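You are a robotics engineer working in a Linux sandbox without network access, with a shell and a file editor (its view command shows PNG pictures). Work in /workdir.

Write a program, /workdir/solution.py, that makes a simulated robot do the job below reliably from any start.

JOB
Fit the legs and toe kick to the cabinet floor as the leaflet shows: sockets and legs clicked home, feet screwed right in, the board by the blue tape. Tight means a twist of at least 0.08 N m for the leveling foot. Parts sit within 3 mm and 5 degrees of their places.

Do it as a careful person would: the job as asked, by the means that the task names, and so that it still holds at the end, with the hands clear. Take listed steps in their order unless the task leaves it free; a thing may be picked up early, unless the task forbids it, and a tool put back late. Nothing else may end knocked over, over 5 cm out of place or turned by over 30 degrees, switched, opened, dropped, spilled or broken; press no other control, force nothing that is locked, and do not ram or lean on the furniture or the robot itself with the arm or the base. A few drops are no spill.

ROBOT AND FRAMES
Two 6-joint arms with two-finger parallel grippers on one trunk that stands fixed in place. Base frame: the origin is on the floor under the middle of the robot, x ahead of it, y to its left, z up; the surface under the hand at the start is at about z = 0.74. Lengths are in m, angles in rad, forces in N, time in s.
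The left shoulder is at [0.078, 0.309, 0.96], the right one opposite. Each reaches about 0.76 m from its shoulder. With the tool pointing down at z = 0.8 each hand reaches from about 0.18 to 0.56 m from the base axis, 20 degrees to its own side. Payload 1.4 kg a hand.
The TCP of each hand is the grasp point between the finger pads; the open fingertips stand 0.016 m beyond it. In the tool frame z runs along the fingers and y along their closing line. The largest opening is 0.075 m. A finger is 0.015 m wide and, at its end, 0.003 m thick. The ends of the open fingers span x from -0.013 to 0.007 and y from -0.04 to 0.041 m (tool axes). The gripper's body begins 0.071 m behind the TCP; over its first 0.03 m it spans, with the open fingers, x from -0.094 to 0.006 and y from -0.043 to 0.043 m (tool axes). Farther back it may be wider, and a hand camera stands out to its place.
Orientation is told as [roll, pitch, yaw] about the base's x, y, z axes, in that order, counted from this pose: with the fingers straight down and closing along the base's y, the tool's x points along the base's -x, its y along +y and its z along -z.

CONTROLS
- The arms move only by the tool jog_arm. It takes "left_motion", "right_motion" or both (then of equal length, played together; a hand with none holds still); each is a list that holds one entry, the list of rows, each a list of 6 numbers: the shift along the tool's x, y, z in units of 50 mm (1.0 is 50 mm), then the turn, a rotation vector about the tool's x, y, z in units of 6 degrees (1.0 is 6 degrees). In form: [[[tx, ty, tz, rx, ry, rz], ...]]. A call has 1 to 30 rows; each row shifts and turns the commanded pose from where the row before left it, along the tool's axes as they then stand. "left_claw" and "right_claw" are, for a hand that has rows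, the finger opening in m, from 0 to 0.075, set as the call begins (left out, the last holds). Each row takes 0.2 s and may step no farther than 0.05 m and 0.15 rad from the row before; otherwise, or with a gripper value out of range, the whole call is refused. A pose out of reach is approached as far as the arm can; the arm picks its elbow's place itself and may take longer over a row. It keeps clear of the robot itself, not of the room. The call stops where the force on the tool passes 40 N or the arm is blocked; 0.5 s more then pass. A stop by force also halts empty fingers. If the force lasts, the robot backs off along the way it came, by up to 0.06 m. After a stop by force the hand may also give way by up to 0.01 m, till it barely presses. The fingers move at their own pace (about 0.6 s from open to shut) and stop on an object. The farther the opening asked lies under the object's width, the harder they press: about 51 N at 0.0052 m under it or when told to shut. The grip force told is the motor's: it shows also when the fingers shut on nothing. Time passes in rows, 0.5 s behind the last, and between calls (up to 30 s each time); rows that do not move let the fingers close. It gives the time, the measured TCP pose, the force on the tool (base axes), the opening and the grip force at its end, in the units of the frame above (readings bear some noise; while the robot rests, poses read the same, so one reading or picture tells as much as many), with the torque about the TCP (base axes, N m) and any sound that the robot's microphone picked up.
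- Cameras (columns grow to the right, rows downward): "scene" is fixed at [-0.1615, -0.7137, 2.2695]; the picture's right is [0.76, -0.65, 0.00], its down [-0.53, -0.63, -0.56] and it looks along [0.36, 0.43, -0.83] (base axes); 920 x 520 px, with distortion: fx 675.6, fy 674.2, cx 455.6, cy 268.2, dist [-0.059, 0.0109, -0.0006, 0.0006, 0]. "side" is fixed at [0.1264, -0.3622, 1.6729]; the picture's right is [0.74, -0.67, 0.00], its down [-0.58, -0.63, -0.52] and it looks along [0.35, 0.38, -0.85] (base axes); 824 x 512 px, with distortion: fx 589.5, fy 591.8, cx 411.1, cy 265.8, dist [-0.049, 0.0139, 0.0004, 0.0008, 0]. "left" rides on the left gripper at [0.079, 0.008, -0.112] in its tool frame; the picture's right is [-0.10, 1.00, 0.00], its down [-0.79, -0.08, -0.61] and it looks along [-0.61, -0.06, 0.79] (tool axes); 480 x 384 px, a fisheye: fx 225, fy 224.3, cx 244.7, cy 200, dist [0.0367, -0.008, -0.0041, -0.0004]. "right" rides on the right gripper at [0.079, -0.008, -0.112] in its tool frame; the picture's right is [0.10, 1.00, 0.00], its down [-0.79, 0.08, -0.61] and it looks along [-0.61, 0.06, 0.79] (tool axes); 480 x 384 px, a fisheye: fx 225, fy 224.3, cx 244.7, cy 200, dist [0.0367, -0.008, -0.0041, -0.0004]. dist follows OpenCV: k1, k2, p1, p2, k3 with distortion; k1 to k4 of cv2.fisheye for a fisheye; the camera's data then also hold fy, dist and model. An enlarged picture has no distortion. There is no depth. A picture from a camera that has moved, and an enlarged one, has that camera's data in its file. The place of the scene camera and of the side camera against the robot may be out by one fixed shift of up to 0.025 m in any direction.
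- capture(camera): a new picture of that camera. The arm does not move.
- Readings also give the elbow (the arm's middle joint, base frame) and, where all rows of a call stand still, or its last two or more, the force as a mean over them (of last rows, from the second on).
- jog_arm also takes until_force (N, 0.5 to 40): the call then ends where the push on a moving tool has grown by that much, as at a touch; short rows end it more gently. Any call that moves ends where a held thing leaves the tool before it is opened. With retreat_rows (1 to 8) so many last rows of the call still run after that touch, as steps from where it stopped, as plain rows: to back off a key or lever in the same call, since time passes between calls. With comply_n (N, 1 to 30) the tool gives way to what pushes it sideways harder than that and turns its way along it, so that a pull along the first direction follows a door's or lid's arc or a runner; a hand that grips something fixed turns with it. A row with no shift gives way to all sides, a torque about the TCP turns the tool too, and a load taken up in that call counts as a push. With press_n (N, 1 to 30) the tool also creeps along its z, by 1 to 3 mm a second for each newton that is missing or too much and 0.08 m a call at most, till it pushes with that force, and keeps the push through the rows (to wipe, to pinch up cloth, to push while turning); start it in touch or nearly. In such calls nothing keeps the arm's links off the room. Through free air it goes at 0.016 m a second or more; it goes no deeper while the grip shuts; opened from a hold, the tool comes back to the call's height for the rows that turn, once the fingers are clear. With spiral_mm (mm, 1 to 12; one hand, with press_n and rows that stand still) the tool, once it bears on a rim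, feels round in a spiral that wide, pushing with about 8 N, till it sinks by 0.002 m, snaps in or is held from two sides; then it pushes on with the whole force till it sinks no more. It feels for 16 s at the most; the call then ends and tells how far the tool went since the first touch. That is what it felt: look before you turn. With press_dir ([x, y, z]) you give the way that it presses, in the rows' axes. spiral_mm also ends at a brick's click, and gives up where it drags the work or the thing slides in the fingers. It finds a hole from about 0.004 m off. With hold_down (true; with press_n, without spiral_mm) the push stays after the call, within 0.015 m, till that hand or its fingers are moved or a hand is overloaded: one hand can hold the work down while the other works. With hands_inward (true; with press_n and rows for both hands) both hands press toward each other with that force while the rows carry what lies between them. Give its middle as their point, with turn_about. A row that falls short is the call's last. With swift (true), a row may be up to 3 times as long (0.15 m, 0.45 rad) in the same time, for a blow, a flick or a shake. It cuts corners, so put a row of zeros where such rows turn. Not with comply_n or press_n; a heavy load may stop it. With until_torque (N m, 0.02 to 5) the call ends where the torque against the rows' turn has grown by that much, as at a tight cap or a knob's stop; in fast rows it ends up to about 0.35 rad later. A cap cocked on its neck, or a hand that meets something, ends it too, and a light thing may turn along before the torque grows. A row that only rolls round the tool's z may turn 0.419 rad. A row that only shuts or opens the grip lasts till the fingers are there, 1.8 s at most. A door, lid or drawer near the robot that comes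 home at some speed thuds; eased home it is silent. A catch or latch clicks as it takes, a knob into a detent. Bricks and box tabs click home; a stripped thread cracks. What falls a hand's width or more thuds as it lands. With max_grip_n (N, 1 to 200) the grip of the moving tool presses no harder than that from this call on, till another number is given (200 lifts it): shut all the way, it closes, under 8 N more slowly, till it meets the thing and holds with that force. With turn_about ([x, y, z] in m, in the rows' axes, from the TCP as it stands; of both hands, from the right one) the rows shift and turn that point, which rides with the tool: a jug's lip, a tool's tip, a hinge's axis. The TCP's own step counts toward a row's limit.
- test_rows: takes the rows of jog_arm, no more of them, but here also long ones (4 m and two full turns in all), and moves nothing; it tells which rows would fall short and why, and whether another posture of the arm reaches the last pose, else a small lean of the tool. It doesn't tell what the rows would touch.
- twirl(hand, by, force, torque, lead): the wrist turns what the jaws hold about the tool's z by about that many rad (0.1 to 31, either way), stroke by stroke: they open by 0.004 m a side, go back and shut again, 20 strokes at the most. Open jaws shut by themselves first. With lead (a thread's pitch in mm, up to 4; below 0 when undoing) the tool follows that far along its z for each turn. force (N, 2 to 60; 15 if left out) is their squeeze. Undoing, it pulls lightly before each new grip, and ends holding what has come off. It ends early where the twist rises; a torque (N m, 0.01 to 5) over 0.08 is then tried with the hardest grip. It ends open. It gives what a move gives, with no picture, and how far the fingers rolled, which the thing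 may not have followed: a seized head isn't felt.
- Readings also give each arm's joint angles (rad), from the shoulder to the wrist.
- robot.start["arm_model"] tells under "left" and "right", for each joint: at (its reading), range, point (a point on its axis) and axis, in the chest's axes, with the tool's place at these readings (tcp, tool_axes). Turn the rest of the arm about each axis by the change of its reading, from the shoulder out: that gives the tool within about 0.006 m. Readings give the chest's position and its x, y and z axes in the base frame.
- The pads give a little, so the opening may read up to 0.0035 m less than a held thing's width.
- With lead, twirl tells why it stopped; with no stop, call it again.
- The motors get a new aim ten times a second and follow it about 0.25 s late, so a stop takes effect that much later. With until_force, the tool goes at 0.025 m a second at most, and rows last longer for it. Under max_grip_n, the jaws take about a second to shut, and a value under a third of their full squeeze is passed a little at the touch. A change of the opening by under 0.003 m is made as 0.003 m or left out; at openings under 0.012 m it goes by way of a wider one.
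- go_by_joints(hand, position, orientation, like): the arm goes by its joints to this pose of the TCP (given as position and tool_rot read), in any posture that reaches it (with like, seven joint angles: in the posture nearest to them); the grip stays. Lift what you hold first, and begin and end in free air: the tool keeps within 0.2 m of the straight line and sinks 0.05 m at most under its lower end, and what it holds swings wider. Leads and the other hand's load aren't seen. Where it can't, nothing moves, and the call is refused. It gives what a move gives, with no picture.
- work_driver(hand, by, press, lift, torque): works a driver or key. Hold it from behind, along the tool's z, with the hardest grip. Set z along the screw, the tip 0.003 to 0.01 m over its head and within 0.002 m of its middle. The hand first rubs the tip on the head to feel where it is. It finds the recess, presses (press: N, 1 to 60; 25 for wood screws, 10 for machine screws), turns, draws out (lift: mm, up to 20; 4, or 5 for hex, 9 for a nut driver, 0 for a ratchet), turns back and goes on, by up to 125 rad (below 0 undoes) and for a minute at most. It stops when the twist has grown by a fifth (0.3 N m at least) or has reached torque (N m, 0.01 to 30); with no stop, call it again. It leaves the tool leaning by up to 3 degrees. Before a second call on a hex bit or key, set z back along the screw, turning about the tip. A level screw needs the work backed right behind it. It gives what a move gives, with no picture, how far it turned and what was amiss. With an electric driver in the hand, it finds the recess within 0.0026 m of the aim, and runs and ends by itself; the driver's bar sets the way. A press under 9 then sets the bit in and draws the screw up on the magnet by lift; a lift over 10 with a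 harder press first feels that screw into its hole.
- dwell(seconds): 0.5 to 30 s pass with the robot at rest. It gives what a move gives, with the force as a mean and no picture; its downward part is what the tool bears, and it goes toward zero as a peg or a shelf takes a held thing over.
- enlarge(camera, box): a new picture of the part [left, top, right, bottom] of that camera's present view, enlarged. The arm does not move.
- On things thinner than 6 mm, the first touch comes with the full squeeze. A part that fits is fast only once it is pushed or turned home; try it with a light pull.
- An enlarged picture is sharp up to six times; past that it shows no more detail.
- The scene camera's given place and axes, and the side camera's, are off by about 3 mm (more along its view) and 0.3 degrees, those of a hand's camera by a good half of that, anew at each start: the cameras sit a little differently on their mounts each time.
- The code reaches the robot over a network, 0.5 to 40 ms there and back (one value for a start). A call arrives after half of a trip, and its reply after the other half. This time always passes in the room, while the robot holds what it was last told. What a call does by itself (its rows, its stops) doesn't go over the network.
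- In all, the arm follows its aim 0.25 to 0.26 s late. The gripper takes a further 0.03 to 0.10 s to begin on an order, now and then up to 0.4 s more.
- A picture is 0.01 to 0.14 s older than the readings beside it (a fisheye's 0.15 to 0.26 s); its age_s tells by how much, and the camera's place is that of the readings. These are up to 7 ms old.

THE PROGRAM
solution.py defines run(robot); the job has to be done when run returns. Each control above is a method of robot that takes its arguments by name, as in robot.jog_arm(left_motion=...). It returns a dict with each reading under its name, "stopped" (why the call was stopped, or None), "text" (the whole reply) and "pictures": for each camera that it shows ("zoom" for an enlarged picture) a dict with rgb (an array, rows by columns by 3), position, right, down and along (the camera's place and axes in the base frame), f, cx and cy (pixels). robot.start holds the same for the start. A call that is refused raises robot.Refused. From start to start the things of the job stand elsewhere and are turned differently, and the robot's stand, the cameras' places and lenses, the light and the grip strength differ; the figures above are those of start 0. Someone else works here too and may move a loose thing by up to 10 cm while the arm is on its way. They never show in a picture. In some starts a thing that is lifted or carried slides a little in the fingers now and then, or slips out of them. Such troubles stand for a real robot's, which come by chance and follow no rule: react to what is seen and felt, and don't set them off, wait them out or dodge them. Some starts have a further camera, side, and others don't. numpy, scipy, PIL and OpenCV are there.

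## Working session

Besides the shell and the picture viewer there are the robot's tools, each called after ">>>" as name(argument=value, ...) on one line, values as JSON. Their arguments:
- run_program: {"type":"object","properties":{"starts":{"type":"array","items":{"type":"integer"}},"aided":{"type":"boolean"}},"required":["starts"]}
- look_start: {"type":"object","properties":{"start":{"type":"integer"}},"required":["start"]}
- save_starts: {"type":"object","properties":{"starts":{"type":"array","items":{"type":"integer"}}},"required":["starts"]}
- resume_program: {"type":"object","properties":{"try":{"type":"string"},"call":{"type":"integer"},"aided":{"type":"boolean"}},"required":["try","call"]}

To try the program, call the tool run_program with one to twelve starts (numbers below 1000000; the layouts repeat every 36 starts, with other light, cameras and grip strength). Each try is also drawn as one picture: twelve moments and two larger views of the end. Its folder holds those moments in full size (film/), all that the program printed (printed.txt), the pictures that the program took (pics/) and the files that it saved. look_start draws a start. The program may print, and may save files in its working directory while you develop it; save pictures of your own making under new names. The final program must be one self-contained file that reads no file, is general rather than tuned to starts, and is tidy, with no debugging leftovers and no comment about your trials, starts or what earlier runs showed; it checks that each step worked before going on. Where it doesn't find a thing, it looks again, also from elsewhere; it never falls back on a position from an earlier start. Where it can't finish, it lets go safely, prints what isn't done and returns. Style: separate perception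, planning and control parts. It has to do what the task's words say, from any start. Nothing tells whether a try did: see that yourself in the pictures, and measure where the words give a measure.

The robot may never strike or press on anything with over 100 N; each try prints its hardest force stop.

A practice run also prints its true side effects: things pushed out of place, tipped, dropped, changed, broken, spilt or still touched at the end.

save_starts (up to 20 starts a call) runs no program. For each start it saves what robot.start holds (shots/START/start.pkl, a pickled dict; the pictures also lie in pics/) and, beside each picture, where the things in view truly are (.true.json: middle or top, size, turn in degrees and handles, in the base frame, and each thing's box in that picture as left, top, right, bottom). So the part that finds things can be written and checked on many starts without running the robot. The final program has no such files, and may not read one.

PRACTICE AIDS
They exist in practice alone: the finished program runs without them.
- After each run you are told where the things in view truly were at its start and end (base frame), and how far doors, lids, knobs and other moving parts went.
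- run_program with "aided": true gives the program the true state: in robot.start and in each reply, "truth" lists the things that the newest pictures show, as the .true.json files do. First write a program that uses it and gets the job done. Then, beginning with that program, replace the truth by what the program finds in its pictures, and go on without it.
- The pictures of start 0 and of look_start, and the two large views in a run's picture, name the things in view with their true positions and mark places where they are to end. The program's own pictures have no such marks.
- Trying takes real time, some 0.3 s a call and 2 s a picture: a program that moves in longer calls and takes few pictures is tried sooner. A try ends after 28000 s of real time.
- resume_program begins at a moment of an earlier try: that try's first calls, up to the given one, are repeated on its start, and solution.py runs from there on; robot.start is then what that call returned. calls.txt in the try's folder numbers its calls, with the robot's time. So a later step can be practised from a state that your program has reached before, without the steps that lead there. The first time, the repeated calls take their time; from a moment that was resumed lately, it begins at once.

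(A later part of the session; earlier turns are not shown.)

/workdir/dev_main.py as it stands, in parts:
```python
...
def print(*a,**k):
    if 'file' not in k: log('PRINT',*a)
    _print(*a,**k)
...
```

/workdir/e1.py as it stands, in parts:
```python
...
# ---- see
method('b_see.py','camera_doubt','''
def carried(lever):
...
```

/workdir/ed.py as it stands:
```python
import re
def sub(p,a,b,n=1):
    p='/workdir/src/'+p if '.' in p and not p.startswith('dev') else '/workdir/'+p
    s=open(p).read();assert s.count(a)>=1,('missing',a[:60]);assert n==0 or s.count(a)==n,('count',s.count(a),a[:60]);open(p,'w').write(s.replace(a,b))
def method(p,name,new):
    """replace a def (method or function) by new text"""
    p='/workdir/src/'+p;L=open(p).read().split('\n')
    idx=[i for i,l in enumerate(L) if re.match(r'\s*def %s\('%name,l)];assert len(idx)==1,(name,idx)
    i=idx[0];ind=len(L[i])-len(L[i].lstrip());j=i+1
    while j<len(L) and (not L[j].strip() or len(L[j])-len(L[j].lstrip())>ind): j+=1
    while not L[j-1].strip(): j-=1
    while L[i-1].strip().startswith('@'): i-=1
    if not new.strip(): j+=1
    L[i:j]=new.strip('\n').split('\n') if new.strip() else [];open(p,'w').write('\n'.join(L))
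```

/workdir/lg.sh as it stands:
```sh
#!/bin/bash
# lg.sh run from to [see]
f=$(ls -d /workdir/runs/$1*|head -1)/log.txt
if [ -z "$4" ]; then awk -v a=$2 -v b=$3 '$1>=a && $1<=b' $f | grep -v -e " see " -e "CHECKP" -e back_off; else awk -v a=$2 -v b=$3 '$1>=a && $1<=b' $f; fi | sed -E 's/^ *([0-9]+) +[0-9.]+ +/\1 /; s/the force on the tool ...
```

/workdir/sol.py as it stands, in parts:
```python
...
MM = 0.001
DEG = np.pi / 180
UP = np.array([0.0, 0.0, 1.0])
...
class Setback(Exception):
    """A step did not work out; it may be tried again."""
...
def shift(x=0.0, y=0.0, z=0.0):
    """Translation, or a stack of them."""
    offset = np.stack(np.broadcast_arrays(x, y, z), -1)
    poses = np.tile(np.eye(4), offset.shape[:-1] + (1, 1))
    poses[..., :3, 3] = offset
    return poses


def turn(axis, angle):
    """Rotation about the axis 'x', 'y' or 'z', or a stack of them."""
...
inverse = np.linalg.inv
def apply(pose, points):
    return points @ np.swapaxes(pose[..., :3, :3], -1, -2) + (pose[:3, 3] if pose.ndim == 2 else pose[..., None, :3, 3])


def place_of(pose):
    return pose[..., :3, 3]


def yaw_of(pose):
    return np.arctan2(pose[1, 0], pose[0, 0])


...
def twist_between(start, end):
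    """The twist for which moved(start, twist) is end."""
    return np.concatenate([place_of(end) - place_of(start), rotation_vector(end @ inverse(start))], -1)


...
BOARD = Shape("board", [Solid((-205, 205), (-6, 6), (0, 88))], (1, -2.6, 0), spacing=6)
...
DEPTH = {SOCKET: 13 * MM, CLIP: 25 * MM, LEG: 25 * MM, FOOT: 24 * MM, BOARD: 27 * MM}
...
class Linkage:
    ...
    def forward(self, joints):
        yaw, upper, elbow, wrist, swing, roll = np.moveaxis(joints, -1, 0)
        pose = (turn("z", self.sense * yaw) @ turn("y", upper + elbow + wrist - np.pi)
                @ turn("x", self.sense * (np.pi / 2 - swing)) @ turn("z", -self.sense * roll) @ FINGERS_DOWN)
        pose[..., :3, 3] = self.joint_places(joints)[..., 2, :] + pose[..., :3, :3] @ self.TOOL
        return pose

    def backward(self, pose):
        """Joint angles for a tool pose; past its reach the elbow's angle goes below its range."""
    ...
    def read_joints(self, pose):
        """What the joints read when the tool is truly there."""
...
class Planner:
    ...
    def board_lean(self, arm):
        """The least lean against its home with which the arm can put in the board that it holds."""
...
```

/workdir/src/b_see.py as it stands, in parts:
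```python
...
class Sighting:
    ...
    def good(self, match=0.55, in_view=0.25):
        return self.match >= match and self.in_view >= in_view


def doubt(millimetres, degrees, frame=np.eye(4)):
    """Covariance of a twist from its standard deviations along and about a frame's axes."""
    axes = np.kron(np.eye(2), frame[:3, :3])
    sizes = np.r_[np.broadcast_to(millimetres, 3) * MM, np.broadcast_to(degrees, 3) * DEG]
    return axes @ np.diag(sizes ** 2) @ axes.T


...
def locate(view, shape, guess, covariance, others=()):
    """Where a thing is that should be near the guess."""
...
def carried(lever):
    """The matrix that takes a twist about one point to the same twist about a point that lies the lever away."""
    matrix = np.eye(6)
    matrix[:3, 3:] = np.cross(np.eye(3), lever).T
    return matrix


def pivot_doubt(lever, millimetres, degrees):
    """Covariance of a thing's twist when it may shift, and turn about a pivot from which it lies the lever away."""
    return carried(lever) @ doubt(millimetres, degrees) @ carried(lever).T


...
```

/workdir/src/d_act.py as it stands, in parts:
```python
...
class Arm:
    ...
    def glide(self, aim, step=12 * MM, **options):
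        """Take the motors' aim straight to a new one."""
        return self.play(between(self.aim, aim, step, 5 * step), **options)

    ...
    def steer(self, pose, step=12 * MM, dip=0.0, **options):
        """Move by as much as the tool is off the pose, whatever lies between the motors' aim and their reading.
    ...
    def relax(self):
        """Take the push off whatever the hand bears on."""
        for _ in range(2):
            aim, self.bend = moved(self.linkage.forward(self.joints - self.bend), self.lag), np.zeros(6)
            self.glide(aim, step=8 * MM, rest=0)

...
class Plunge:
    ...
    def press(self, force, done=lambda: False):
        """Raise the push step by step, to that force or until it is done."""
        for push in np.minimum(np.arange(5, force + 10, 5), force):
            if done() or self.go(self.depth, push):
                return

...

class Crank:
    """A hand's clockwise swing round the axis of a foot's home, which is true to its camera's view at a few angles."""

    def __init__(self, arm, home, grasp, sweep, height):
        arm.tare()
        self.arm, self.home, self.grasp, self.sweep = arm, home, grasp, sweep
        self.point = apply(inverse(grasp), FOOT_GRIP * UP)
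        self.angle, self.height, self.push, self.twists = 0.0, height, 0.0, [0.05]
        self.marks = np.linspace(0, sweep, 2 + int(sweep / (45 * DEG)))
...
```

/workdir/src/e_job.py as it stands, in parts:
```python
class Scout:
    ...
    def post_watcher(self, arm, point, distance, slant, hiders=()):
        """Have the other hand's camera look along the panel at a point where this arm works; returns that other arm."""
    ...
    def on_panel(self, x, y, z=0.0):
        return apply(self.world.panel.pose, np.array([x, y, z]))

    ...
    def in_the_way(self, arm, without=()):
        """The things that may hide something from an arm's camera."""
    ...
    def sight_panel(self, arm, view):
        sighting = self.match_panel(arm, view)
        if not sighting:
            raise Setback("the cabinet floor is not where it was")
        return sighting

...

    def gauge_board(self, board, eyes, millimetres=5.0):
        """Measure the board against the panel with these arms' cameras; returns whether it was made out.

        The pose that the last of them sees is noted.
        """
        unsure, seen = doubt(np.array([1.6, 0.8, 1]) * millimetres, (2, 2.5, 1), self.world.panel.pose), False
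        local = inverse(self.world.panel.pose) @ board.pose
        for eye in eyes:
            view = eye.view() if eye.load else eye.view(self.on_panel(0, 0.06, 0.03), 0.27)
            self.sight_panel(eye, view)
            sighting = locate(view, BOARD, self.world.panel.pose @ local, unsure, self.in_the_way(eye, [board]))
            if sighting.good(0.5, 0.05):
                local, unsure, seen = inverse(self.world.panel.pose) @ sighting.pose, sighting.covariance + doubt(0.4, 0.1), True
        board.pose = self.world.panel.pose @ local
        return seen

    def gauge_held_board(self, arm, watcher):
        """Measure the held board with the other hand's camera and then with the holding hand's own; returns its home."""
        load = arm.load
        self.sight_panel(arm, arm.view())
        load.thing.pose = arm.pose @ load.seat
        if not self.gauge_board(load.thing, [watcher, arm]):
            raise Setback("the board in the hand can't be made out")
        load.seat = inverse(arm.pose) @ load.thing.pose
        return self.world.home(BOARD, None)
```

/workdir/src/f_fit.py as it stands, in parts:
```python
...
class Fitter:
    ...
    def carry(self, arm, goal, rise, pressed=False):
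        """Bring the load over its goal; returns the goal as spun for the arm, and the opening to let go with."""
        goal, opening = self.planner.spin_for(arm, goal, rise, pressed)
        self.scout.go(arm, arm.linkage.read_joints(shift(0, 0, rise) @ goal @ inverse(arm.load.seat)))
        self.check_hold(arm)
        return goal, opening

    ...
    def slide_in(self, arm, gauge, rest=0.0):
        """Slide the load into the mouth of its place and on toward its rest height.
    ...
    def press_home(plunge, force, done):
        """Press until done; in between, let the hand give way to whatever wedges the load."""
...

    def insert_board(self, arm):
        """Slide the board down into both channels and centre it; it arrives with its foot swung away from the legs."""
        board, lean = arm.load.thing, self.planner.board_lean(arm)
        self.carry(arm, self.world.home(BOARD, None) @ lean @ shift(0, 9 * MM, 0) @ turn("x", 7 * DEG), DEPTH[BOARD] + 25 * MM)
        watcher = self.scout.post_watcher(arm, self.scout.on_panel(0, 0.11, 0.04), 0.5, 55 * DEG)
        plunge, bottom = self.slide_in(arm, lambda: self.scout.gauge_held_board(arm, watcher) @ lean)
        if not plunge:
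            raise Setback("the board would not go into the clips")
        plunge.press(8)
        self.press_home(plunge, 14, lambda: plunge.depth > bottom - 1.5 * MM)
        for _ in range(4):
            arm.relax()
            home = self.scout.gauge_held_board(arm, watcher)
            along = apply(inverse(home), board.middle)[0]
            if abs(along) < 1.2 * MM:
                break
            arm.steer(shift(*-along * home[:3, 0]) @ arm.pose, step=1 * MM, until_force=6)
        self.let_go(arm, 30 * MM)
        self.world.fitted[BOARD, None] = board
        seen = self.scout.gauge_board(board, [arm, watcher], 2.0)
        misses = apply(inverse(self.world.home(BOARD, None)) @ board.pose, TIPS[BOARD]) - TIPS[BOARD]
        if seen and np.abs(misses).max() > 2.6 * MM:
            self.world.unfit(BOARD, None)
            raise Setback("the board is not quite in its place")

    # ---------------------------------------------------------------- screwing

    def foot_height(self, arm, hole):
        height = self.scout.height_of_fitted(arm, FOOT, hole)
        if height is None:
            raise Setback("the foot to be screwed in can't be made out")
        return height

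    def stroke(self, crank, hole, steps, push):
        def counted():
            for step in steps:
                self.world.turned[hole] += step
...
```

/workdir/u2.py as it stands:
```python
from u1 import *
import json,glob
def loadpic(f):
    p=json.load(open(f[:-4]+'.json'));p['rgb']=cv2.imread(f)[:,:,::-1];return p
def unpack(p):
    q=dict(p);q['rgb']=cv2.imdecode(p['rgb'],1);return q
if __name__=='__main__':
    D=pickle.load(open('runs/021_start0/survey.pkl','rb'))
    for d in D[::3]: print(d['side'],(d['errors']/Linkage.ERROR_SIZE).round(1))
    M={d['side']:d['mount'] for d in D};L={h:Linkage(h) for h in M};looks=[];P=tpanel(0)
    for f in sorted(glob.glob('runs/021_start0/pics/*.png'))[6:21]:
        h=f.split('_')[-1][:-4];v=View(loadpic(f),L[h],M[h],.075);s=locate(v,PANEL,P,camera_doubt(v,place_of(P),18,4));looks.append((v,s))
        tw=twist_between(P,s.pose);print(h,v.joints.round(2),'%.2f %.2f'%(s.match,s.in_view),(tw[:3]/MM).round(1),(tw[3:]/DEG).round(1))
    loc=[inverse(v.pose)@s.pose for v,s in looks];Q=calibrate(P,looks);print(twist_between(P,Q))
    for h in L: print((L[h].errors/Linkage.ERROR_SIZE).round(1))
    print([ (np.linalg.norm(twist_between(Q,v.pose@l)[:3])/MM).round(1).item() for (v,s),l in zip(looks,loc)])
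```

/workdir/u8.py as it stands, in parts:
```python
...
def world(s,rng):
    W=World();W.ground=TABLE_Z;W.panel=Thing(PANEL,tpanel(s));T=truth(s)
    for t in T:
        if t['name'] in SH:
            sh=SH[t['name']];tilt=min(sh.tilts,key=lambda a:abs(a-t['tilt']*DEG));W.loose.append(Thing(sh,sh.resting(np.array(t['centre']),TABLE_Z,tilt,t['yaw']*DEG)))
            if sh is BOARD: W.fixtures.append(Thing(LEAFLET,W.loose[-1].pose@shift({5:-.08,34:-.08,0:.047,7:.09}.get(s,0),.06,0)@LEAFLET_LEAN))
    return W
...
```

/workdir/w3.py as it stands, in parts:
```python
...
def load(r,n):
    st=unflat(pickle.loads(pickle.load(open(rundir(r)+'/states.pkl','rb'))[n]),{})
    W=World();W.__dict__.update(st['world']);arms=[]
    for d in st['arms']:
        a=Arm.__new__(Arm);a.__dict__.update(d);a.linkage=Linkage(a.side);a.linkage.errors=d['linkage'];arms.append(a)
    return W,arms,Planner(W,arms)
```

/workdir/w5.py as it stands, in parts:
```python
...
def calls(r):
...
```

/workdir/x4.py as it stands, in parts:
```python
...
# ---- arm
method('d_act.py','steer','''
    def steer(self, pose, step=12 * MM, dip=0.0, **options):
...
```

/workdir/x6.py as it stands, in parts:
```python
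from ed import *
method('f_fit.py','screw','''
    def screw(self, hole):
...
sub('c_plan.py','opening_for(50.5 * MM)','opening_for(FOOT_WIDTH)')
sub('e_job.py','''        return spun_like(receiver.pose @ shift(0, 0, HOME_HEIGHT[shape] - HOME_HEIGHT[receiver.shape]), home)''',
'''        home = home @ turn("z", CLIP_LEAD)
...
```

```bash
cd /workdir; cat runs/038_start11/printed.txt | cut -c1-200; grep -n "see" runs/038_start11/log.txt | tail -12; ls runs/038_start11/pics | tail -12; grep -n "def board_lean" -A22 src/c_plan.py; grep -n "def board_move" -A40 src/c_plan.py
```

```text
moved [0.5 0.8 -1.0 1.5 1.4 1.2]
moved [-0.4 -0.3 0.7 -1.3 -1.1 -1.3]
neutral [-0.08 -0.23  0.13 -0.1  -0.13  0.05] band [0.04 0.08 0.06 0.19 0.34 0.33]
(1.5, 1, 5, 3) pulled -0.4 2.5 2.3 -0.0 0.1 -0.0 B -0.3 117.5 55 t1 C [(12, 20, 0, 0), (13, 20, 0, 0)]
  -1.4 1.2 0.7 -1.6 0.3 -0.0 | 0.3 0.6 -1.4 -1.6 -0.0 -0.0 | -0.3 0.6 -1.0 -1.6 -0.0 -0.0 B 0.7 117.5 52 t2 C [(12, 21, 4, 0), (13, 21, 3, 0)]
  OPEN -0.3 0.1 -1.2 -1.7 -0.1 -0.0 B 0.7 120.5 51 t7 C [(12, 22, 7, 0), (12, 21, 6, 0)]
(1.5, 1, 5, 3) pulled 0.3 2.8 2.4 0.3 0.1 -0.1 B -0.3 117.5 55 t0 C [(12, 20, 0, 0), (13, 20, 0, 0)]
  -0.5 1.8 1.6 -1.4 0.1 -0.1 | -0.3 0.7 -1.5 -1.6 0.0 0.0 | -0.7 1.0 -1.0 -1.5 0.1 -0.0 B 0.7 117.5 52 t2 C [(12, 21, 3, 0), (13, 21, 3, 0)]
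  OPEN -0.8 0.5 -1.2 -1.6 0.1 0.0 B 0.7 118.5 52 t3 C [(12, 21, 3, 0), (13, 21, 3, 0)]
(1.5, 0.5, 5, 3) pulled -1.4 2.5 0.9 0.3 0.1 0.1 B -0.3 117.5 53 t0 C [(12, 20, 0, 0), (13, 20, 0, 0)]
  -0.7 1.2 0.5 -1.7 0.1 -0.0 | 0.4 0.9 -1.2 -1.8 -0.0 -0.0 | -0.1 0.9 -0.8 -1.9 -0.0 0.1 B 0.7 117.5 52 t2 C [(12, 21, 3, 0), (13, 21, 3, 0)]
  OPEN -0.1 0.5 -1.6 -1.9 -0.0 0.1 B 0.7 118.5 52 t3 C [(12, 21, 3, 0), (13, 21, 3, 0)]
(1.5, 0.5, 5, 3) pulled -0.8 2.0 1.7 0.2 0.0 0.1 B -0.3 116.5 54 t0 C [(12, 20, 0, 0), (13, 20, 0, 0)]
  -0.2 1.5 0.7 -1.5 0.1 -0.0 | 0.6 1.2 -1.4 -1.6 0.0 0.1 | -0.1 1.4 -0.8 -1.7 -0.0 0.1 B 0.7 118.5 52 t2 C [(12, 21, 3, 0), (13, 21, 2, 0)]
  OPEN 0.8 1.3 -1.0 -1.7 -0.0 0.1 B 0.8 122.5 51 t10 C [(12, 22, 7, 0), (12, 21, 6, 0)]
(2.2, 1, 5, 3) pulled -1.0 2.4 2.8 0.1 0.0 0.1 B -0.3 117.5 56 t1 C [(12, 20, 0, 0), (13, 20, 0, 0)]
  -0.5 0.8 0.4 -2.3 0.1 0.1 | -0.4 0.3 -1.7 -2.5 0.1 0.0 | -1.4 0.4 -1.2 -2.5 0.1 0.1 B -0.3 118.5 52 t3 C [(12, 21, 4, 0), (13, 21, 3, 0)]
  OPEN -1.6 0.6 -1.6 -2.6 0.1 0.3 B -0.3 118.5 52 t4 C [(12, 21, 4, 0), (13, 21, 4, 0)]
(2.2, 1, 5, 3) pulled -0.9 2.6 2.3 -0.1 0.0 0.1 B 0.7 117.5 54 t1 C [(12, 20, 0, 0), (13, 20, 0, 0)]
  -0.8 1.3 0.7 -2.3 0.1 0.1 | -0.3 0.1 -1.5 -2.6 0.1 0.0 | -0.7 0.1 -1.0 -2.6 0.1 0.0 B 0.7 118.5 52 t3 C [(12, 21, 4, 0), (13, 21, 3, 0)]
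  OPEN -1.1 0.7 -1.1 -2.7 0.1 0.1 B 0.8 121.5 51 t9 C [(12, 22, 7, 0), (12, 21, 6, 0)]
(1, 0.7, 5, 3) pulled -0.7 2.5 3.0 -0.1 -0.1 0.1 B 0.7 117.5 56 t1 C [(12, 20, 0, 0), (13, 20, 0, 0)]
  -0.2 1.9 2.2 -1.2 0.1 -0.0 | -0.4 1.3 -1.5 -1.2 0.0 0.1 | -0.8 1.6 -1.0 -1.2 0.0 0.1 B 0.7 118.5 53 t2 C [(12, 20, 2, 0), (13, 20, 2, 0)]
  OPEN -1.1 2.2 -1.2 -1.2 0.0 0.2 B 0.7 118.5 52 t2 C [(12, 20, 2, 0), (13, 20, 2, 0)]
(1, 0.7, 5, 3) pulled -1.1 3.2 3.0 0.1 0.0 0.0 B 0.7 117.5 56 t1 C [(12, 20, 0, 0), (13, 20, 0, 0)]
  -0.6 2.0 0.0 -1.1 -0.0 -0.0 | -0.5 1.6 -1.8 -1.5 0.1 -0.2 | -0.6 1.6 -1.5 -1.5 0.1 -0.1 B 0.7 118.5 52 t2 C [(12, 21, 3, 0), (13, 20, 2, 0)]
  OPEN -0.6 1.4 -1.7 -1.5 0.1 -0.1 B 0.7 118.5 52 t3 C [(12, 21, 3, 0), (13, 20, 2, 0)]
t 621 n 484 fitted 12
82: 434  552.3       see #45 cabinet floor m1.00 d1.00 v0.35 [0.5 0.8 2.0][0.1 0.1 0.0]
83: 434  552.3       see #45 board m0.91 d0.91 v0.22 [-0.3 -0.8 0.8][-0.1 -0.2 -0.1]
90: 450  576.0       see #49 cabinet floor m1.00 d1.00 v0.35 [0.4 0.6 0.2][0.0 -0.0 0.1]
91: 451  576.0       see #50 cabinet floor m1.00 d0.97 v0.57 [-0.9 -1.4 -2.2][-0.2 -0.1 -0.1]
92: 451  576.0       see #50 board m0.80 d0.76 v0.56 [0.6 1.1 0.3][0.2 0.4 0.1]
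93: 452  576.0       see #51 cabinet floor m1.00 d1.00 v0.35 [0.8 1.4 2.1][0.2 0.1 0.1]
94: 452  576.0       see #51 board m0.85 d0.85 v0.22 [-0.3 -0.5 0.7][-0.1 -0.4 0.0]
101: 468  599.7       see #55 cabinet floor m1.00 d1.00 v0.35 [-0.4 -0.5 0.3][-0.0 0.0 -0.0]
102: 469  599.7       see #56 cabinet floor m1.00 d0.97 v0.57 [-0.4 -0.9 -2.4][-0.2 -0.1 -0.1]
103: 469  599.7       see #56 board m0.79 d0.74 v0.56 [0.6 0.5 0.3][0.2 0.5 -0.0]
104: 470  599.7       see #57 cabinet floor m1.00 d1.00 v0.35 [0.5 0.9 2.3][0.2 0.2 0.1]
105: 470  599.7       see #57 board m0.90 d0.90 v0.22 [-0.6 -1.3 1.5][-0.2 -0.6 -0.1]
516_left.json
516_left.png
517_zoom.json
517_zoom.png
518_left.json
518_left.png
522_right.json
522_right.png
527_right.json
527_right.png
529_right.json
529_right.png
360:    def board_lean(self, arm):
361-        """The least lean against its home with which the arm can put in the board that it holds."""
362-        leans = turn("x", np.arange(-8, 8.1, 0.5) * DEG)
363-        tools = self.world.home(BOARD, None) @ leans @ inverse(arm.load.seat)
364-        costs = self.pose_costs(arm, tools, 30 * MM, DEPTH[BOARD] + 8 * MM, reserve=0.5) + (leans[:, 2, 1] / (1.5 * DEG)) ** 2
365-        if np.isinf(costs.min()):
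366-            raise Setback("the board sits awry in the hand")
367-        return leans[costs.argmin()]
368-
369-    @staticmethod
370-    def above(arm, tool, rise):
371-        """The tool's pose, raised by as much of the rise as the arm can."""
372-        poses = shift(0, 0, np.linspace(0, rise, 12)) @ tool
373-        slack = arm.linkage.slack(arm.linkage.read_joints(poses))
374-        return poses[np.flatnonzero(slack >= min(SLACK / 2, slack[0]))[-1]]
375-
376-    def route(self, arm, goal, opening):
377-        """Joint angles along a free way from where the arm is to the goal's joint angles, with the gaps on it."""
378-        linkage, start = arm.linkage, arm.joints
379-
380-        def lifted(joints, rise, pull):
381-            pose = linkage.forward(joints)
382-            inward = unit((linkage.base - place_of(pose)) * [1, 1, 0])
334:    def board_move(self, board, home):
335-        """The board's move, and the skewed grasp with which it is first taken.
336-
337-        Far out, the fingers can't stand parallel to the board: it is pinched askew, between the tip of one finger
338-        and the pad of the other, and swings into line as it rises.
339-        """
340-        best, balls = (np.inf,), hand_balls(BOARD_OPENING)
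341-        skews, leans = np.arange(-39, 40, 3) * DEG, np.arange(-8, 8.1, 1) * DEG
342-        depths = np.interp(np.abs(skews), [0, 20 * DEG], [30 * MM, 23 * MM])  # of the lower fingertip under the board's top
343-        pivots = shift(0, 0, 88 * MM - depths / 2)
344-        inward = shift(0, 0, (depths * np.cos(skews) - 12 * MM * np.abs(np.sin(skews))) / 2 - FINGERTIP[2])
345-        for arm, along, spin, pitch in itertools.product(self.arms, np.arange(-120, 121, 30) * MM, (0, np.pi), np.arange(-20, 61, 10) * DEG):
346-            hand = shift(along, 0, 0) @ grasp_pose(0, pitch, 0, spin)
347-            grasps, pinches = pivots @ hand @ inward, pivots @ turn("x", skews) @ hand @ inward
348-            takes = self.pose_costs(arm, board.pose @ pinches, BOARD_OPENING, 30 * MM, [board]) + (skews / (14 * DEG)) ** 2
349-            takes[(BOARD.distance(apply(pinches, balls[:, :3])) - balls[:, 3]).min(1) < 4 * MM] = np.inf
350-            if np.isfinite(takes.min()):
351-                grasp, goals = grasps[takes.argmin()], home @ turn("x", leans)
352-                puts = self.pose_costs(arm, goals @ grasp, 30 * MM, DEPTH[BOARD] + 8 * MM, [board]) + (leans / (2 * DEG)) ** 2
353-                cost = puts.min() + takes.min() + (along / (35 * MM)) ** 2 + self.random.random() / 2
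354-                if cost < best[0]:
355-                    best = cost, Move(cost, arm, board, grasp, 12 * MM, goals[puts.argmin()], True), pinches[takes.argmin()]
356-        if len(best) == 1:
357-            raise Setback("no way was found to bring the board to its place")
358-        return best[1:]
359-
360-    def board_lean(self, arm):
361-        """The least lean against its home with which the arm can put in the board that it holds."""
362-        leans = turn("x", np.arange(-8, 8.1, 0.5) * DEG)
363-        tools = self.world.home(BOARD, None) @ leans @ inverse(arm.load.seat)
364-        costs = self.pose_costs(arm, tools, 30 * MM, DEPTH[BOARD] + 8 * MM, reserve=0.5) + (leans[:, 2, 1] / (1.5 * DEG)) ** 2
365-        if np.isinf(costs.min()):
366-            raise Setback("the board sits awry in the hand")
367-        return leans[costs.argmin()]
368-
369-    @staticmethod
370-    def above(arm, tool, rise):
371-        """The tool's pose, raised by as much of the rise as the arm can."""
372-        poses = shift(0, 0, np.linspace(0, rise, 12)) @ tool
373-        slack = arm.linkage.slack(arm.linkage.read_joints(poses))
374-        return poses[np.flatnonzero(slack >= min(SLACK / 2, slack[0]))[-1]]
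```

```bash
cd /workdir; OMP_NUM_THREADS=1 python w0.py 038_start11 "[50,51,53,54]" 2 520
```

```text
(no output)
```

View /workdir/v/a.png

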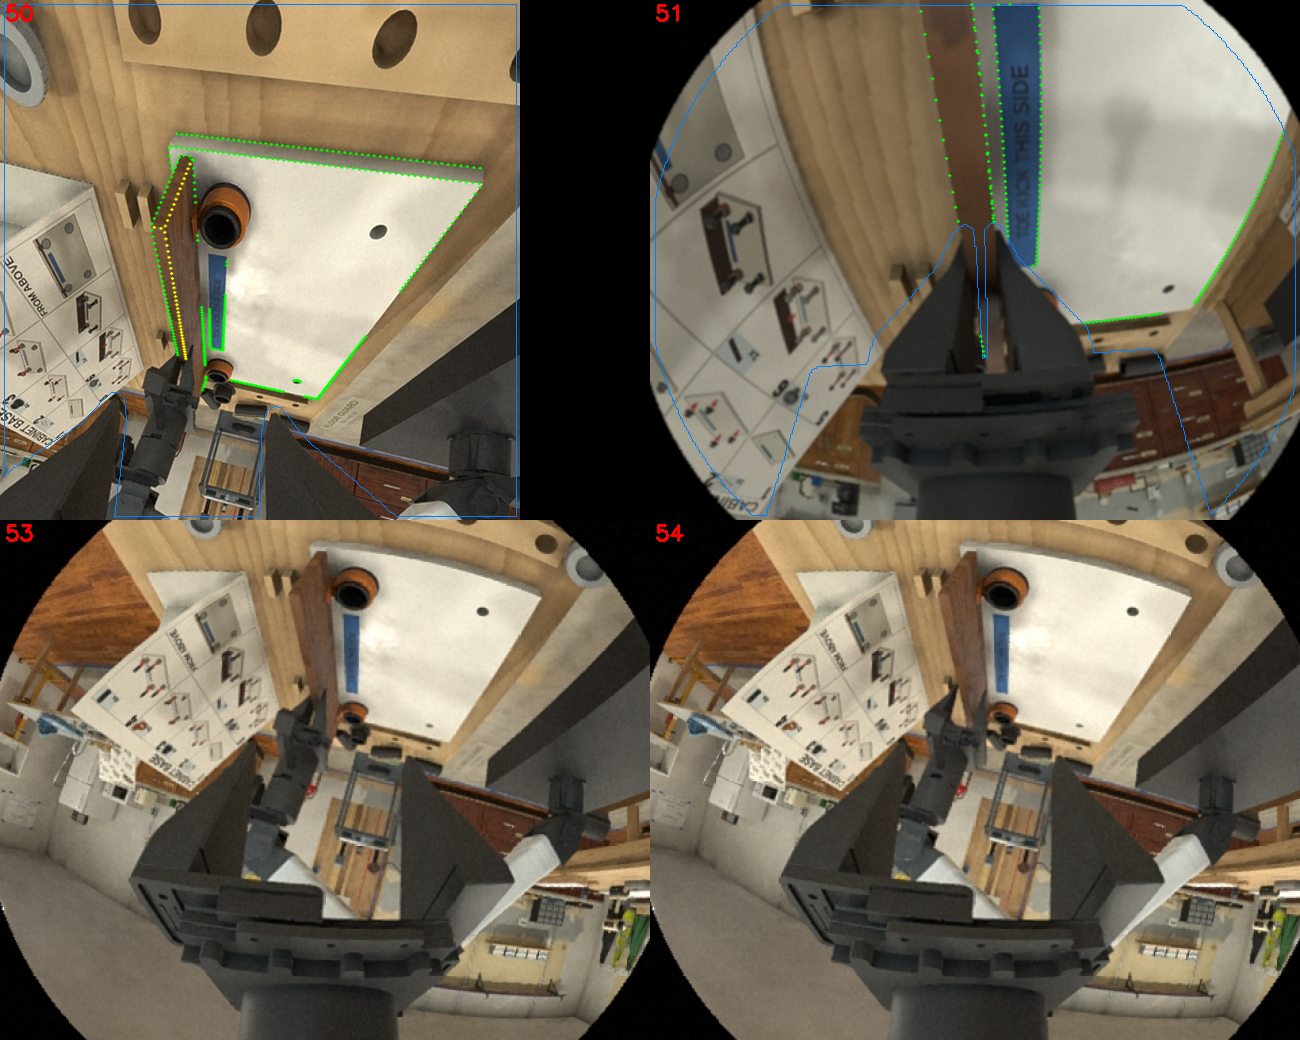

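```bash
cd /workdir; cp -r src src_bak7; cat > e2.py <<'EOF'
from ed import *
sub('d_act.py','''class Crank:''','''class Nudge:
    """A hand's small and exact moves with a load, which allow for the sag and the friction of each joint."""

    TRIALS = np.array([0.5, 0.6, 0.8, 1.6, 1.6, 1.6]) * DEG * np.array(list(itertools.product((-1, 1), repeat=6)))

    def __init__(self, arm):
        """Learn both from a move of all joints to and fro in free air, in the senses that swing the load least."""
        linkage, corners = arm.linkage, apply(arm.load.seat, arm.load.thing.shape.corners)
        middle, lags = linkage.backward(arm.aim), []
        swings = apply(linkage.forward(middle + self.TRIALS), corners) - apply(arm.aim, corners)
        trial = self.TRIALS[np.linalg.norm(swings, axis=2).max(1).argmin()]
        for sense in (1, -1, 0):
            arm.glide(linkage.forward(middle + sense * trial), step=3 * MM, rest=3)
            lags.append(linkage.backward(arm.aim) - arm.joints)
        self.arm, self.sag, self.friction = arm, (lags[0] + lags[1]) / 2, np.abs(lags[0] - lags[1]) / 2

    def to(self, goal, push=np.zeros(3)):
        """Bring the load to a pose, where it is to push so with its origin."""
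        arm, linkage = self.arm, self.arm.linkage
        joints = linkage.read_joints(goal @ inverse(arm.load.seat))
        torques = linkage.torques(joints, push, place_of(arm.load.seat))
        arm.bend = linkage.LINK_GIVE * torques
        senses = np.clip((joints + arm.bend - arm.joints) / (0.03 * DEG), -1, 1)
        arm.glide(linkage.forward(joints + self.sag + self.friction * senses + linkage.MOTOR_GIVE * torques + arm.bend), step=3 * MM)

    def rest(self, push=np.zeros(3)):
        """Leave the hand where it is with just that push, and with no strain that its joints' friction would not hold."""
        arm, linkage = self.arm, self.arm.linkage
        torques, arm.bend = linkage.torques(arm.joints, push, place_of(arm.load.seat)), np.zeros(6)
        arm.glide(linkage.forward(arm.joints + self.sag + linkage.MOTOR_GIVE * torques), step=3 * MM)


class Crank:''')
sub('b_see.py','''def pivot_doubt(lever, millimetres, degrees):''','''def pivot_doubt(lever, millimetres, degrees, frame=np.eye(4)):''')
sub('b_see.py','''doubt(millimetres, degrees) @ carried(lever).T''','''doubt(millimetres, degrees, frame) @ carried(lever).T''')
method('e_job.py','gauge_board','''
    def gauge_board(self, board, eyes, unsure):
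        """Measure the board against the panel with these arms' cameras; returns whether it was made out.

        The pose that the last of them sees is noted.
        """
        local, seen = inverse(self.world.panel.pose) @ board.pose, False
        for eye in eyes:
            view = eye.view(self.on_panel(0, 0.06, 0.03), 0.27) if eye is not eyes[-1] else eye.view()
            self.sight_panel(eye, view)
            sighting = locate(view, BOARD, self.world.panel.pose @ local, unsure, self.in_the_way(eye, [board]))
            if sighting.good(0.5, 0.05):
                local, unsure, seen = inverse(self.world.panel.pose) @ sighting.pose, sighting.covariance + doubt(0.4, 0.1), True
        board.pose = self.world.panel.pose @ local
        return seen

    def gauge_left_board(self, board, eyes):
        """Measure the board that has been let go in its channels; returns the twist by which it is off its home, or None."""
        home = self.world.home(BOARD, None)
        board.pose = home @ shift(0, 0.5 * MM, 0) @ turn("x", -4 * DEG)
        if not self.gauge_board(board, eyes, pivot_doubt(BOARD.middle, (1.5, 0.8, 0.7), (4, 0.2, 0.2), home)):
            return None
        middle = shift(*BOARD.middle)
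        return twist_between(middle, inverse(self.world.home(BOARD, None)) @ board.pose @ middle)
''')
sub('e_job.py','''self.gauge_board(load.thing, [watcher, arm])''','''self.gauge_board(load.thing, [watcher, arm], doubt((8, 4, 5), (2, 2.5, 1), self.world.panel.pose))''')
method('f_fit.py','insert_board','''
    def insert_board(self, arm):
        """Slide the board down into both channels; it arrives with its foot swung away from the legs."""
        lean = self.planner.board_lean(arm)
        self.carry(arm, self.world.home(BOARD, None) @ lean @ shift(0, 9 * MM, 0) @ turn("x", 7 * DEG), DEPTH[BOARD] + 25 * MM)
        nudge = Nudge(arm)
        watcher = self.scout.post_watcher(arm, self.scout.on_panel(0, 0.11, 0.04), 0.5, 55 * DEG)
        plunge, bottom = self.slide_in(arm, lambda: self.scout.gauge_held_board(arm, watcher) @ lean)
        if not plunge:
            raise Setback("the board would not go into the clips")
        plunge.press(8)
        self.press_home(plunge, 14, lambda: plunge.depth > bottom - 1.5 * MM)
        arm.relax()
        self.leave_board(nudge, watcher)

    def stand_board(self, nudge, watcher, tilt, back, push):
        """Centre the board in its channels and stand it on their floors.

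        A clip has play on its socket, and tips over under the board unless its ring has been drawn out against the socket.
        """
        arm = nudge.arm
        arm.steer(shift(0, 0, 3 * MM) @ arm.pose, step=2 * MM)
        home = self.scout.gauge_held_board(arm, watcher)
        nudge.to(home @ shift(0, 0, 2.5 * MM))
        nudge.to(home @ shift(0, 1.6 * MM, 2.5 * MM), 2.5 * home[:3, 1])
        nudge.rest()
        drawn = inverse(home) @ arm.pose @ arm.load.seat
        goal = home @ shift(0, drawn[1, 3] - back * MM, 0) @ turn("z", yaw_of(drawn)) @ turn("x", -tilt * DEG)
        for height in (2 * MM, 1 * MM):
            nudge.to(shift(0, 0, height) @ goal)
        nudge.to(shift(0, 0, -0.5 * MM) @ goal, -push * UP)
        nudge.rest(-3 * UP)

    def leave_board(self, nudge, watcher):
        pass
''')
EOF
python e2.py; ./lg.sh 032_start10 250 620 | cut -c1-170 | grep -v "see #" | head -120
```

```text
251 seat 0.0 True [-0.1 -0.0 -0.3][-0.2 -0.0 -0.3] T[12.3 1.4 -1.4] t0/1
251 insert right right tape-side 1.2000
255 gauge > [-1.7 3.2 39.5][0.8 1.0 -0.3] rl0.2 T:c(-2 9 58 t1 y0) s(0 -2 9 t0 y-71)
258 gauge > [-0.1 1.7 34.5][0.7 -0.1 0.1] rl0.1 T:c(-1 10 54 t1 y0) s(0 -2 9 t0 y-71)
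261 gauge > [-0.1 -0.2 30.3][0.2 -0.3 -0.0] rl0.1 T:c(1 10 50 t1 y0) s(0 -2 9 t0 y-71)
262 go > 13.3/0N d 12.6 off[0.1 0.2 -0.0][-0.1 0.2 0.0] F[-0. -0. 1.] T[ 0.02 0.06 -0.02]
263 go > 31.3/0N d 29.5 off[-0.3 0.2 -0.0][0.0 -0.0 0.1] F[-0. -0. 3.] T[-0.03 0.09 -0.06]
264 go > 29.5/5N d 28.7 off[0.1 0.4 -0.0][-0.2 -0.2 0.1] F[3. 2. 9.] T[-0.09 0.18 -0.07]
265 go > 28.7/5N d 28.8 off[0.2 -0.0 -0.0][-0.2 -0.2 0.1] F[0. 0. 8.] T[-0.12 0.15 0.01]
265 leave right right tape-side 0.0710 0.0000 0.0035 False
265 let_go right 0.0710
271 height_of_fitted > h 0.4 T:c(1 10 20 t0 y0) s(0 -2 9 t0 y-71)
271 find_board
273 find_board > [-23.5 191.8 -18.2][0.2 -0.0 3.3] T:board[-23.0 191.1 26.0] t0 y3
273 take_board right board@[670.7 19.0 783.8]/0 c17.1 lean50 al50 final 18
277 close_in > [-1.4 0.4 0.8][-0.0 0.1 0.4]
278 grip > w 17.5
283 ! 6 (right hand): the held thing left the tool; the commanded | None 
286 grip > w 0.0
286 PRINT Setback: the board slipped out of the hand.
290 check_panel
294 check_panel > [477.3 6.6 759.0]-93.6
294 find_board
297 find_board > [-19.5 191.5 -18.1][0.2 -0.0 3.2] T:board[-19.0 191.3 26.0] t0 y3
297 take_board right board@[671.0 12.7 783.9]/0 c16.5 lean50 al50 final 30
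311 close_in > [0.3 0.4 -1.5][-0.1 -0.3 -0.0]
312 grip > w 17.5
320 grip > w 16.8
320 PRINT Setback: the board slipped out of the hand.
324 check_panel
325 !force on the tool passed its limit at 40 | None 
325 PRINT Setback: the right arm did not get through (stopped in row 8 (right hand): the force on the tool passed its limit at 40 N (the readings are 
329 check_panel
330 ! 6 (right hand): the held thing left the tool; the commanded | None 
330 PRINT Setback: the right arm did not get through (stopped in row 6 (right hand): the held thing left the tool; the commanded pose is now the measu
```

```bash
cd /workdir; cat > x30.py <<'EOF'
import pickle,sys
from sol import *
np.set_printoptions(precision=1,suppress=True,linewidth=200)
r,a,b=sys.argv[1],int(sys.argv[2]),int(sys.argv[3])
for n,side,aim,k,rep,fn in pickle.load(open('runs/%s/calls.pkl'%r,'rb')):
    if a<=n<=b:
        print(n,side,fn,np.array(rep[side+'_position'])/MM,np.array(rep[side+'_tool_rot'])/DEG,'F',np.array(rep[side+'_force']),'T',np.array(rep[side+'_wrist_torque'])*10,'w%.1f'%(rep[side+'_width']/MM),'q',np.array(rep[side+'_joint angles'])[[0,1,3,4,5,6]]/DEG,str(rep.get('stopped') or '')[15:50],rep.get('heard') or '')
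EOF
python x30.py 032_start10 274 325; cat runs/032_start10/printed.txt | tail -5; ls runs/032_start10/film
```

```text
274 right travel [669.7 -74.9 860.3] [-38.  -45.4 119.5] F [-6.7  0.2 -0.1] T [ 0.1 -0.2 -0.1] w59.7 q [ 12.3  69.4  36.7  36.4  44.1 -74.4]  
276 right steer [667.5 -77.  829.6] [-38.8 -44.3 120.8] F [0.7 0.2 0.7] T [-0.1  0.2  0.2] w59.7 q [ 12.2  69.5  43.5  30.   44.3 -76.2]  
278 right grip [661.  -74.6 829.2] [-37.1 -46.  119.8] F [ 2.7 -0.3  3.7] T [-0.1  2.9  0.6] w17.5 q [ 12.3  69.1  44.2  30.7  43.2 -75.3]  
279 right glide [661.9 -76.4 828.1] [-36.8 -45.9 119.4] F [-8.  -2.1  3.6] T [0.5 2.8 0.9] w17.5 q [ 12.2  69.5  43.4  31.3  43.4 -75.4]  
280 right glide [662.6 -76.7 829.6] [-36.5 -45.3 119. ] F [-4.5 -1.2  0.2] T [1.4 3.  0.1] w17.5 q [ 12.3  69.5  42.7  32.1  44.1 -75.5]  
281 right glide [663.1 -78.  832.8] [-36.3 -44.3 118.7] F [ 2.9  1.5 -1.5] T [-0.4  3.6  0.2] w17.5 q [ 12.4  69.2  42.3  33.1  45.1 -76.1]  
282 right glide [665.  -79.1 841.4] [-36.8 -43.9 119. ] F [-2.4  1.4 -3.6] T [-0.5  3.4  1. ] w17.5 q [ 12.3  68.8  41.2  34.3  45.2 -76.3]  
283 right glide [693.8 -79.2 879.4] [-49.3 -39.5 128. ] F [-5.8 -1.1  0.3] T [ 0.1 -0.1 -0.1] w0.0 q [ 11.7  67.7  39.7  28.   44.9 -78.3] 6 (right hand): the held thing left 
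284 right glide [668.3 -77.4 859.8] [-39.2 -43.8 121.3] F [ 0.9  1.1 -0.3] T [ 0.  -0.3  0.3] w0.0 q [ 12.2  68.1  39.4  35.5  44.4 -76.8]  
285 right glide [667.1 -77.5 862.9] [-38.4 -44.4 120.4] F [-1.4 -0.1 -0.6] T [ 0.  -0.4  0.2] w0.0 q [ 12.2  67.9  38.8  36.4  44.4 -76. ]  
286 right grip [667.1 -77.4 863. ] [-38.4 -44.4 120.4] F [-1.4  0.  -1.2] T [ 0.2 -0.3  0. ] w0.0 q [ 12.2  67.9  38.8  36.4  44.4 -76. ]  
287 left glide [ 190.   506.3 1022.2] [ -0.1 -14.3  57.9] F [-0.7 -2.1 -1.5] T [ 0.3  0.2 -0.1] w74.9 q [-57.8  -8.9 102.4  72.3  89.9   0.1]  
288 left glide [ 190.4  505.7 1025.8] [ -0.1 -14.4  58.1] F [-0.7 -0.7 -0.9] T [ 0.2 -0.1 -0.3] w74.9 q [-57.7  -9.  101.6  73.   90.    0.4]  
289 right glide [666.5 -76.7 861.6] [-38.8 -43.7 121.1] F [-6.4 -1.5  0. ] T [-0.4  0.2  0. ] w0.0 q [ 12.4  67.6  39.7  36.   44.7 -76.9]  
290 right glide [665.2 -76.4 859.5] [-39.  -43.1 121.6] F [-5.4 -1.6  1. ] T [0.  0.2 0.2] w0.0 q [ 12.5  67.1  40.9  35.4  44.9 -77.6]  
291 right travel [ 261.  -521.9 1016.2] [  2.8 -17.4 -38.1] F [ 1.7 -2.   1.2] T [ 0.4 -0.3  0.6] w0.0 q [-49.6   0.6  95.2  67.7  83.9 -11. ]  
292 right travel [ 191.8 -507.  1016.5] [ -0.1 -13.8 -56.9] F [ 2.5 -0.7  0.8] T [-0.4  0.   0.2] w0.0 q [-57.5  -8.3 103.1  71.4  89.9  -0.6]  
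293 left travel [ 381.7   69.4 1025.8] [ -1.1 -17.7 -28.6] F [-2.1  1.8 -1.9] T [0.2 0.5 0. ] w74.9 q [35.3 22.3 66.8 73.2 91.   6.4]  
295 left travel [ 189.1  501.9 1018.2] [  0.3 -13.9  57.8] F [0.7 1.3 1.2] T [-0.2  0.1  0.3] w74.9 q [-57.2  -9.6 103.9  71.9  90.5   0.6]  
296 right travel [ 498.5  -77.7 1004.2] [  3.8 -27.5  22.8] F [-2.2 -0.9 -0.8] T [0.  0.  0.1] w74.5 q [25.8 36.  53.  63.3 87.6  2.7]  
298 right travel [666.3 -81.7 861.1] [-38.1 -44.6 119.7] F [-4.9 -0.7  0.3] T [0.1 0.3 0.2] w59.7 q [ 11.8  67.1  40.7  35.4  44.4 -75.8]  
300 right steer [668.5 -79.6 829.9] [-38.8 -44.4 120.4] F [-0.1  0.1  1.3] T [0.  0.4 0. ] w59.7 q [ 12.   69.5  43.3  30.   44.3 -76. ]  
302 right steer [667.  -80.1 825.9] [-38.5 -44.4 120.2] F [1.4 0.9 0.6] T [-0.3 -0.1 -0.5] w59.7 q [ 12.   69.3  44.6  29.1  44.3 -76. ]  
304 right steer [668.8 -79.4 830.7] [-38.8 -44.4 120.5] F [1.7 0.1 0.3] T [0.1 0.2 0.2] w59.7 q [ 12.   69.5  43.2  30.1  44.3 -76. ]  
306 right steer [663.2 -79.6 823.6] [-38.7 -44.2 120.4] F [ 1.  -0.1 -1.3] T [0.1 0.1 0.3] w59.7 q [ 12.1  67.9  48.1  26.9  44.6 -76. ]  
308 right steer [669.1 -78.3 835.1] [-39.4 -44.1 120.8] F [-2.8 -0.3  0.4] T [-0.4 -0.1  0.2] w59.7 q [ 12.1  68.8  43.8  29.8  44.6 -76. ]  
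310 right steer [667.2 -77.9 827.2] [-39.2 -44.1 120.8] F [ 2.3 -0.9  0.2] T [-0.2  0.7 -0.2] w59.7 q [ 12.2  68.8  45.5  28.1  44.6 -75.9]  
312 right grip [660.3 -76.6 827.4] [-36.8 -46.5 119.6] F [ 0.7 -1.7  4.9] T [-1.9  4.9  1.2] w17.5 q [ 12.   69.3  44.1  30.9  42.8 -75.2]  
313 right glide [660.9 -77.  826.9] [-37.1 -46.3 119.3] F [-8.2 -3.1  5. ] T [1.2 4.8 1.1] w17.5 q [ 12.1  68.8  45.4  29.5  43.2 -74.7]  
314 right glide [661.6 -77.1 827.6] [-36.6 -45.5 118.7] F [-9.7 -2.3  3.2] T [2.1 4.9 0.2] w17.5 q [ 12.3  68.8  44.7  30.4  44.2 -74.9]  
315 right glide [662.7 -79.  829.5] [-36.7 -44.4 118.3] F [-8.1 -1.7 -0.2] T [ 2.1  4.8 -0.1] w17.5 q [ 12.4  68.1  45.5  30.1  45.3 -75.1]  
316 right glide [663.2 -79.  833.9] [-36.5 -43.2 118.2] F [-1.3  1.2 -4.2] T [-1.5  5.8  1. ] w17.5 q [ 12.6  67.9  44.7  31.5  46.4 -75.9]  
317 right glide [662.7 -77.9 847.2] [-37.3 -44.7 119.9] F [ 1.4  0.7 -2. ] T [-2.6  5.8  1.1] w16.8 q [ 12.2  68.   41.9  34.3  44.2 -76.4]  
318 right glide [662.9 -77.6 853.3] [-37.9 -44.7 120.2] F [ 0.9  1.4 -4.9] T [-1.1  5.2  2.1] w16.8 q [ 12.2  67.   42.7  33.8  44.2 -76. ]  
319 right glide [673.2 -73.8 873.4] [-42.4 -43.7 124. ] F [ 0.7  1.  -0.7] T [-0.7  6.9  4. ] w17.5 q [ 12.3  67.5  38.8  34.4  43.7 -76.7]  
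320 right grip [670.2 -74.6 871.1] [-41.5 -44.1 123.3] F [ 0.3  0.1 -1.9] T [-0.8  8.   6.2] w16.8 q [ 12.2  67.   40.1  34.3  43.5 -76.5]  
321 left glide [ 186.6  500.2 1020.4] [  0.4 -14.6  57.8] F [1.4 1.2 1.3] T [0.2 0.1 0.4] w74.9 q [-57.4 -10.7 104.3  71.9  90.5   0.4]  
322 left glide [ 184.7  499.5 1022.4] [  0.4 -15.   58.1] F [0.9 0.6 1.2] T [0.3 0.2 0.2] w74.9 q [-57.7 -11.4 104.4  72.   90.5   0.3]  
323 right glide [655.  -75.8 858.3] [-34.6 -47.2 118. ] F [-5.6 -2.6 -2. ] T [-0.2  4.2  3.3] w14.0 q [ 12.2  67.4  40.1  38.1  42.6 -74.8]  
324 right glide [653.8 -75.  856.3] [-33.8 -47.7 117.4] F [-2.  -1.4  0. ] T [0.8 4.7 3.6] w13.7 q [ 12.2  67.9  39.6  38.6  42.4 -74.5]  
325 right travel [652.1 -71.3 878.1] [-36.4 -45.4 119.7] F [ 1.5  3.6 -4. ] T [-0.9  3.9  3.7] w14.0 q [ 12.9  64.2  42.   38.3  43.9 -75.6] 8 (right hand): the force on the to 
Setback: the board slipped out of the hand.
Setback: the board slipped out of the hand.
Setback: the right arm did not get through (stopped in row 8 (right hand): the force on the tool passed its limit at 40 N (the readings are from after the stop); the commanded pose is now the measured one).
Setback: the right arm did not get through (stopped in row 6 (right hand): the held thing left the tool; the commanded pose is now the measured one).
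t 512 n 335 fitted 12
00_0s.png
01_24s.png
02_52s.png
03_81s.png
04_109s.png
05_140s.png
06_170s.png
07_212s.png
08_271s.png
09_338s.png
10_419s.png
11_512s.png
```

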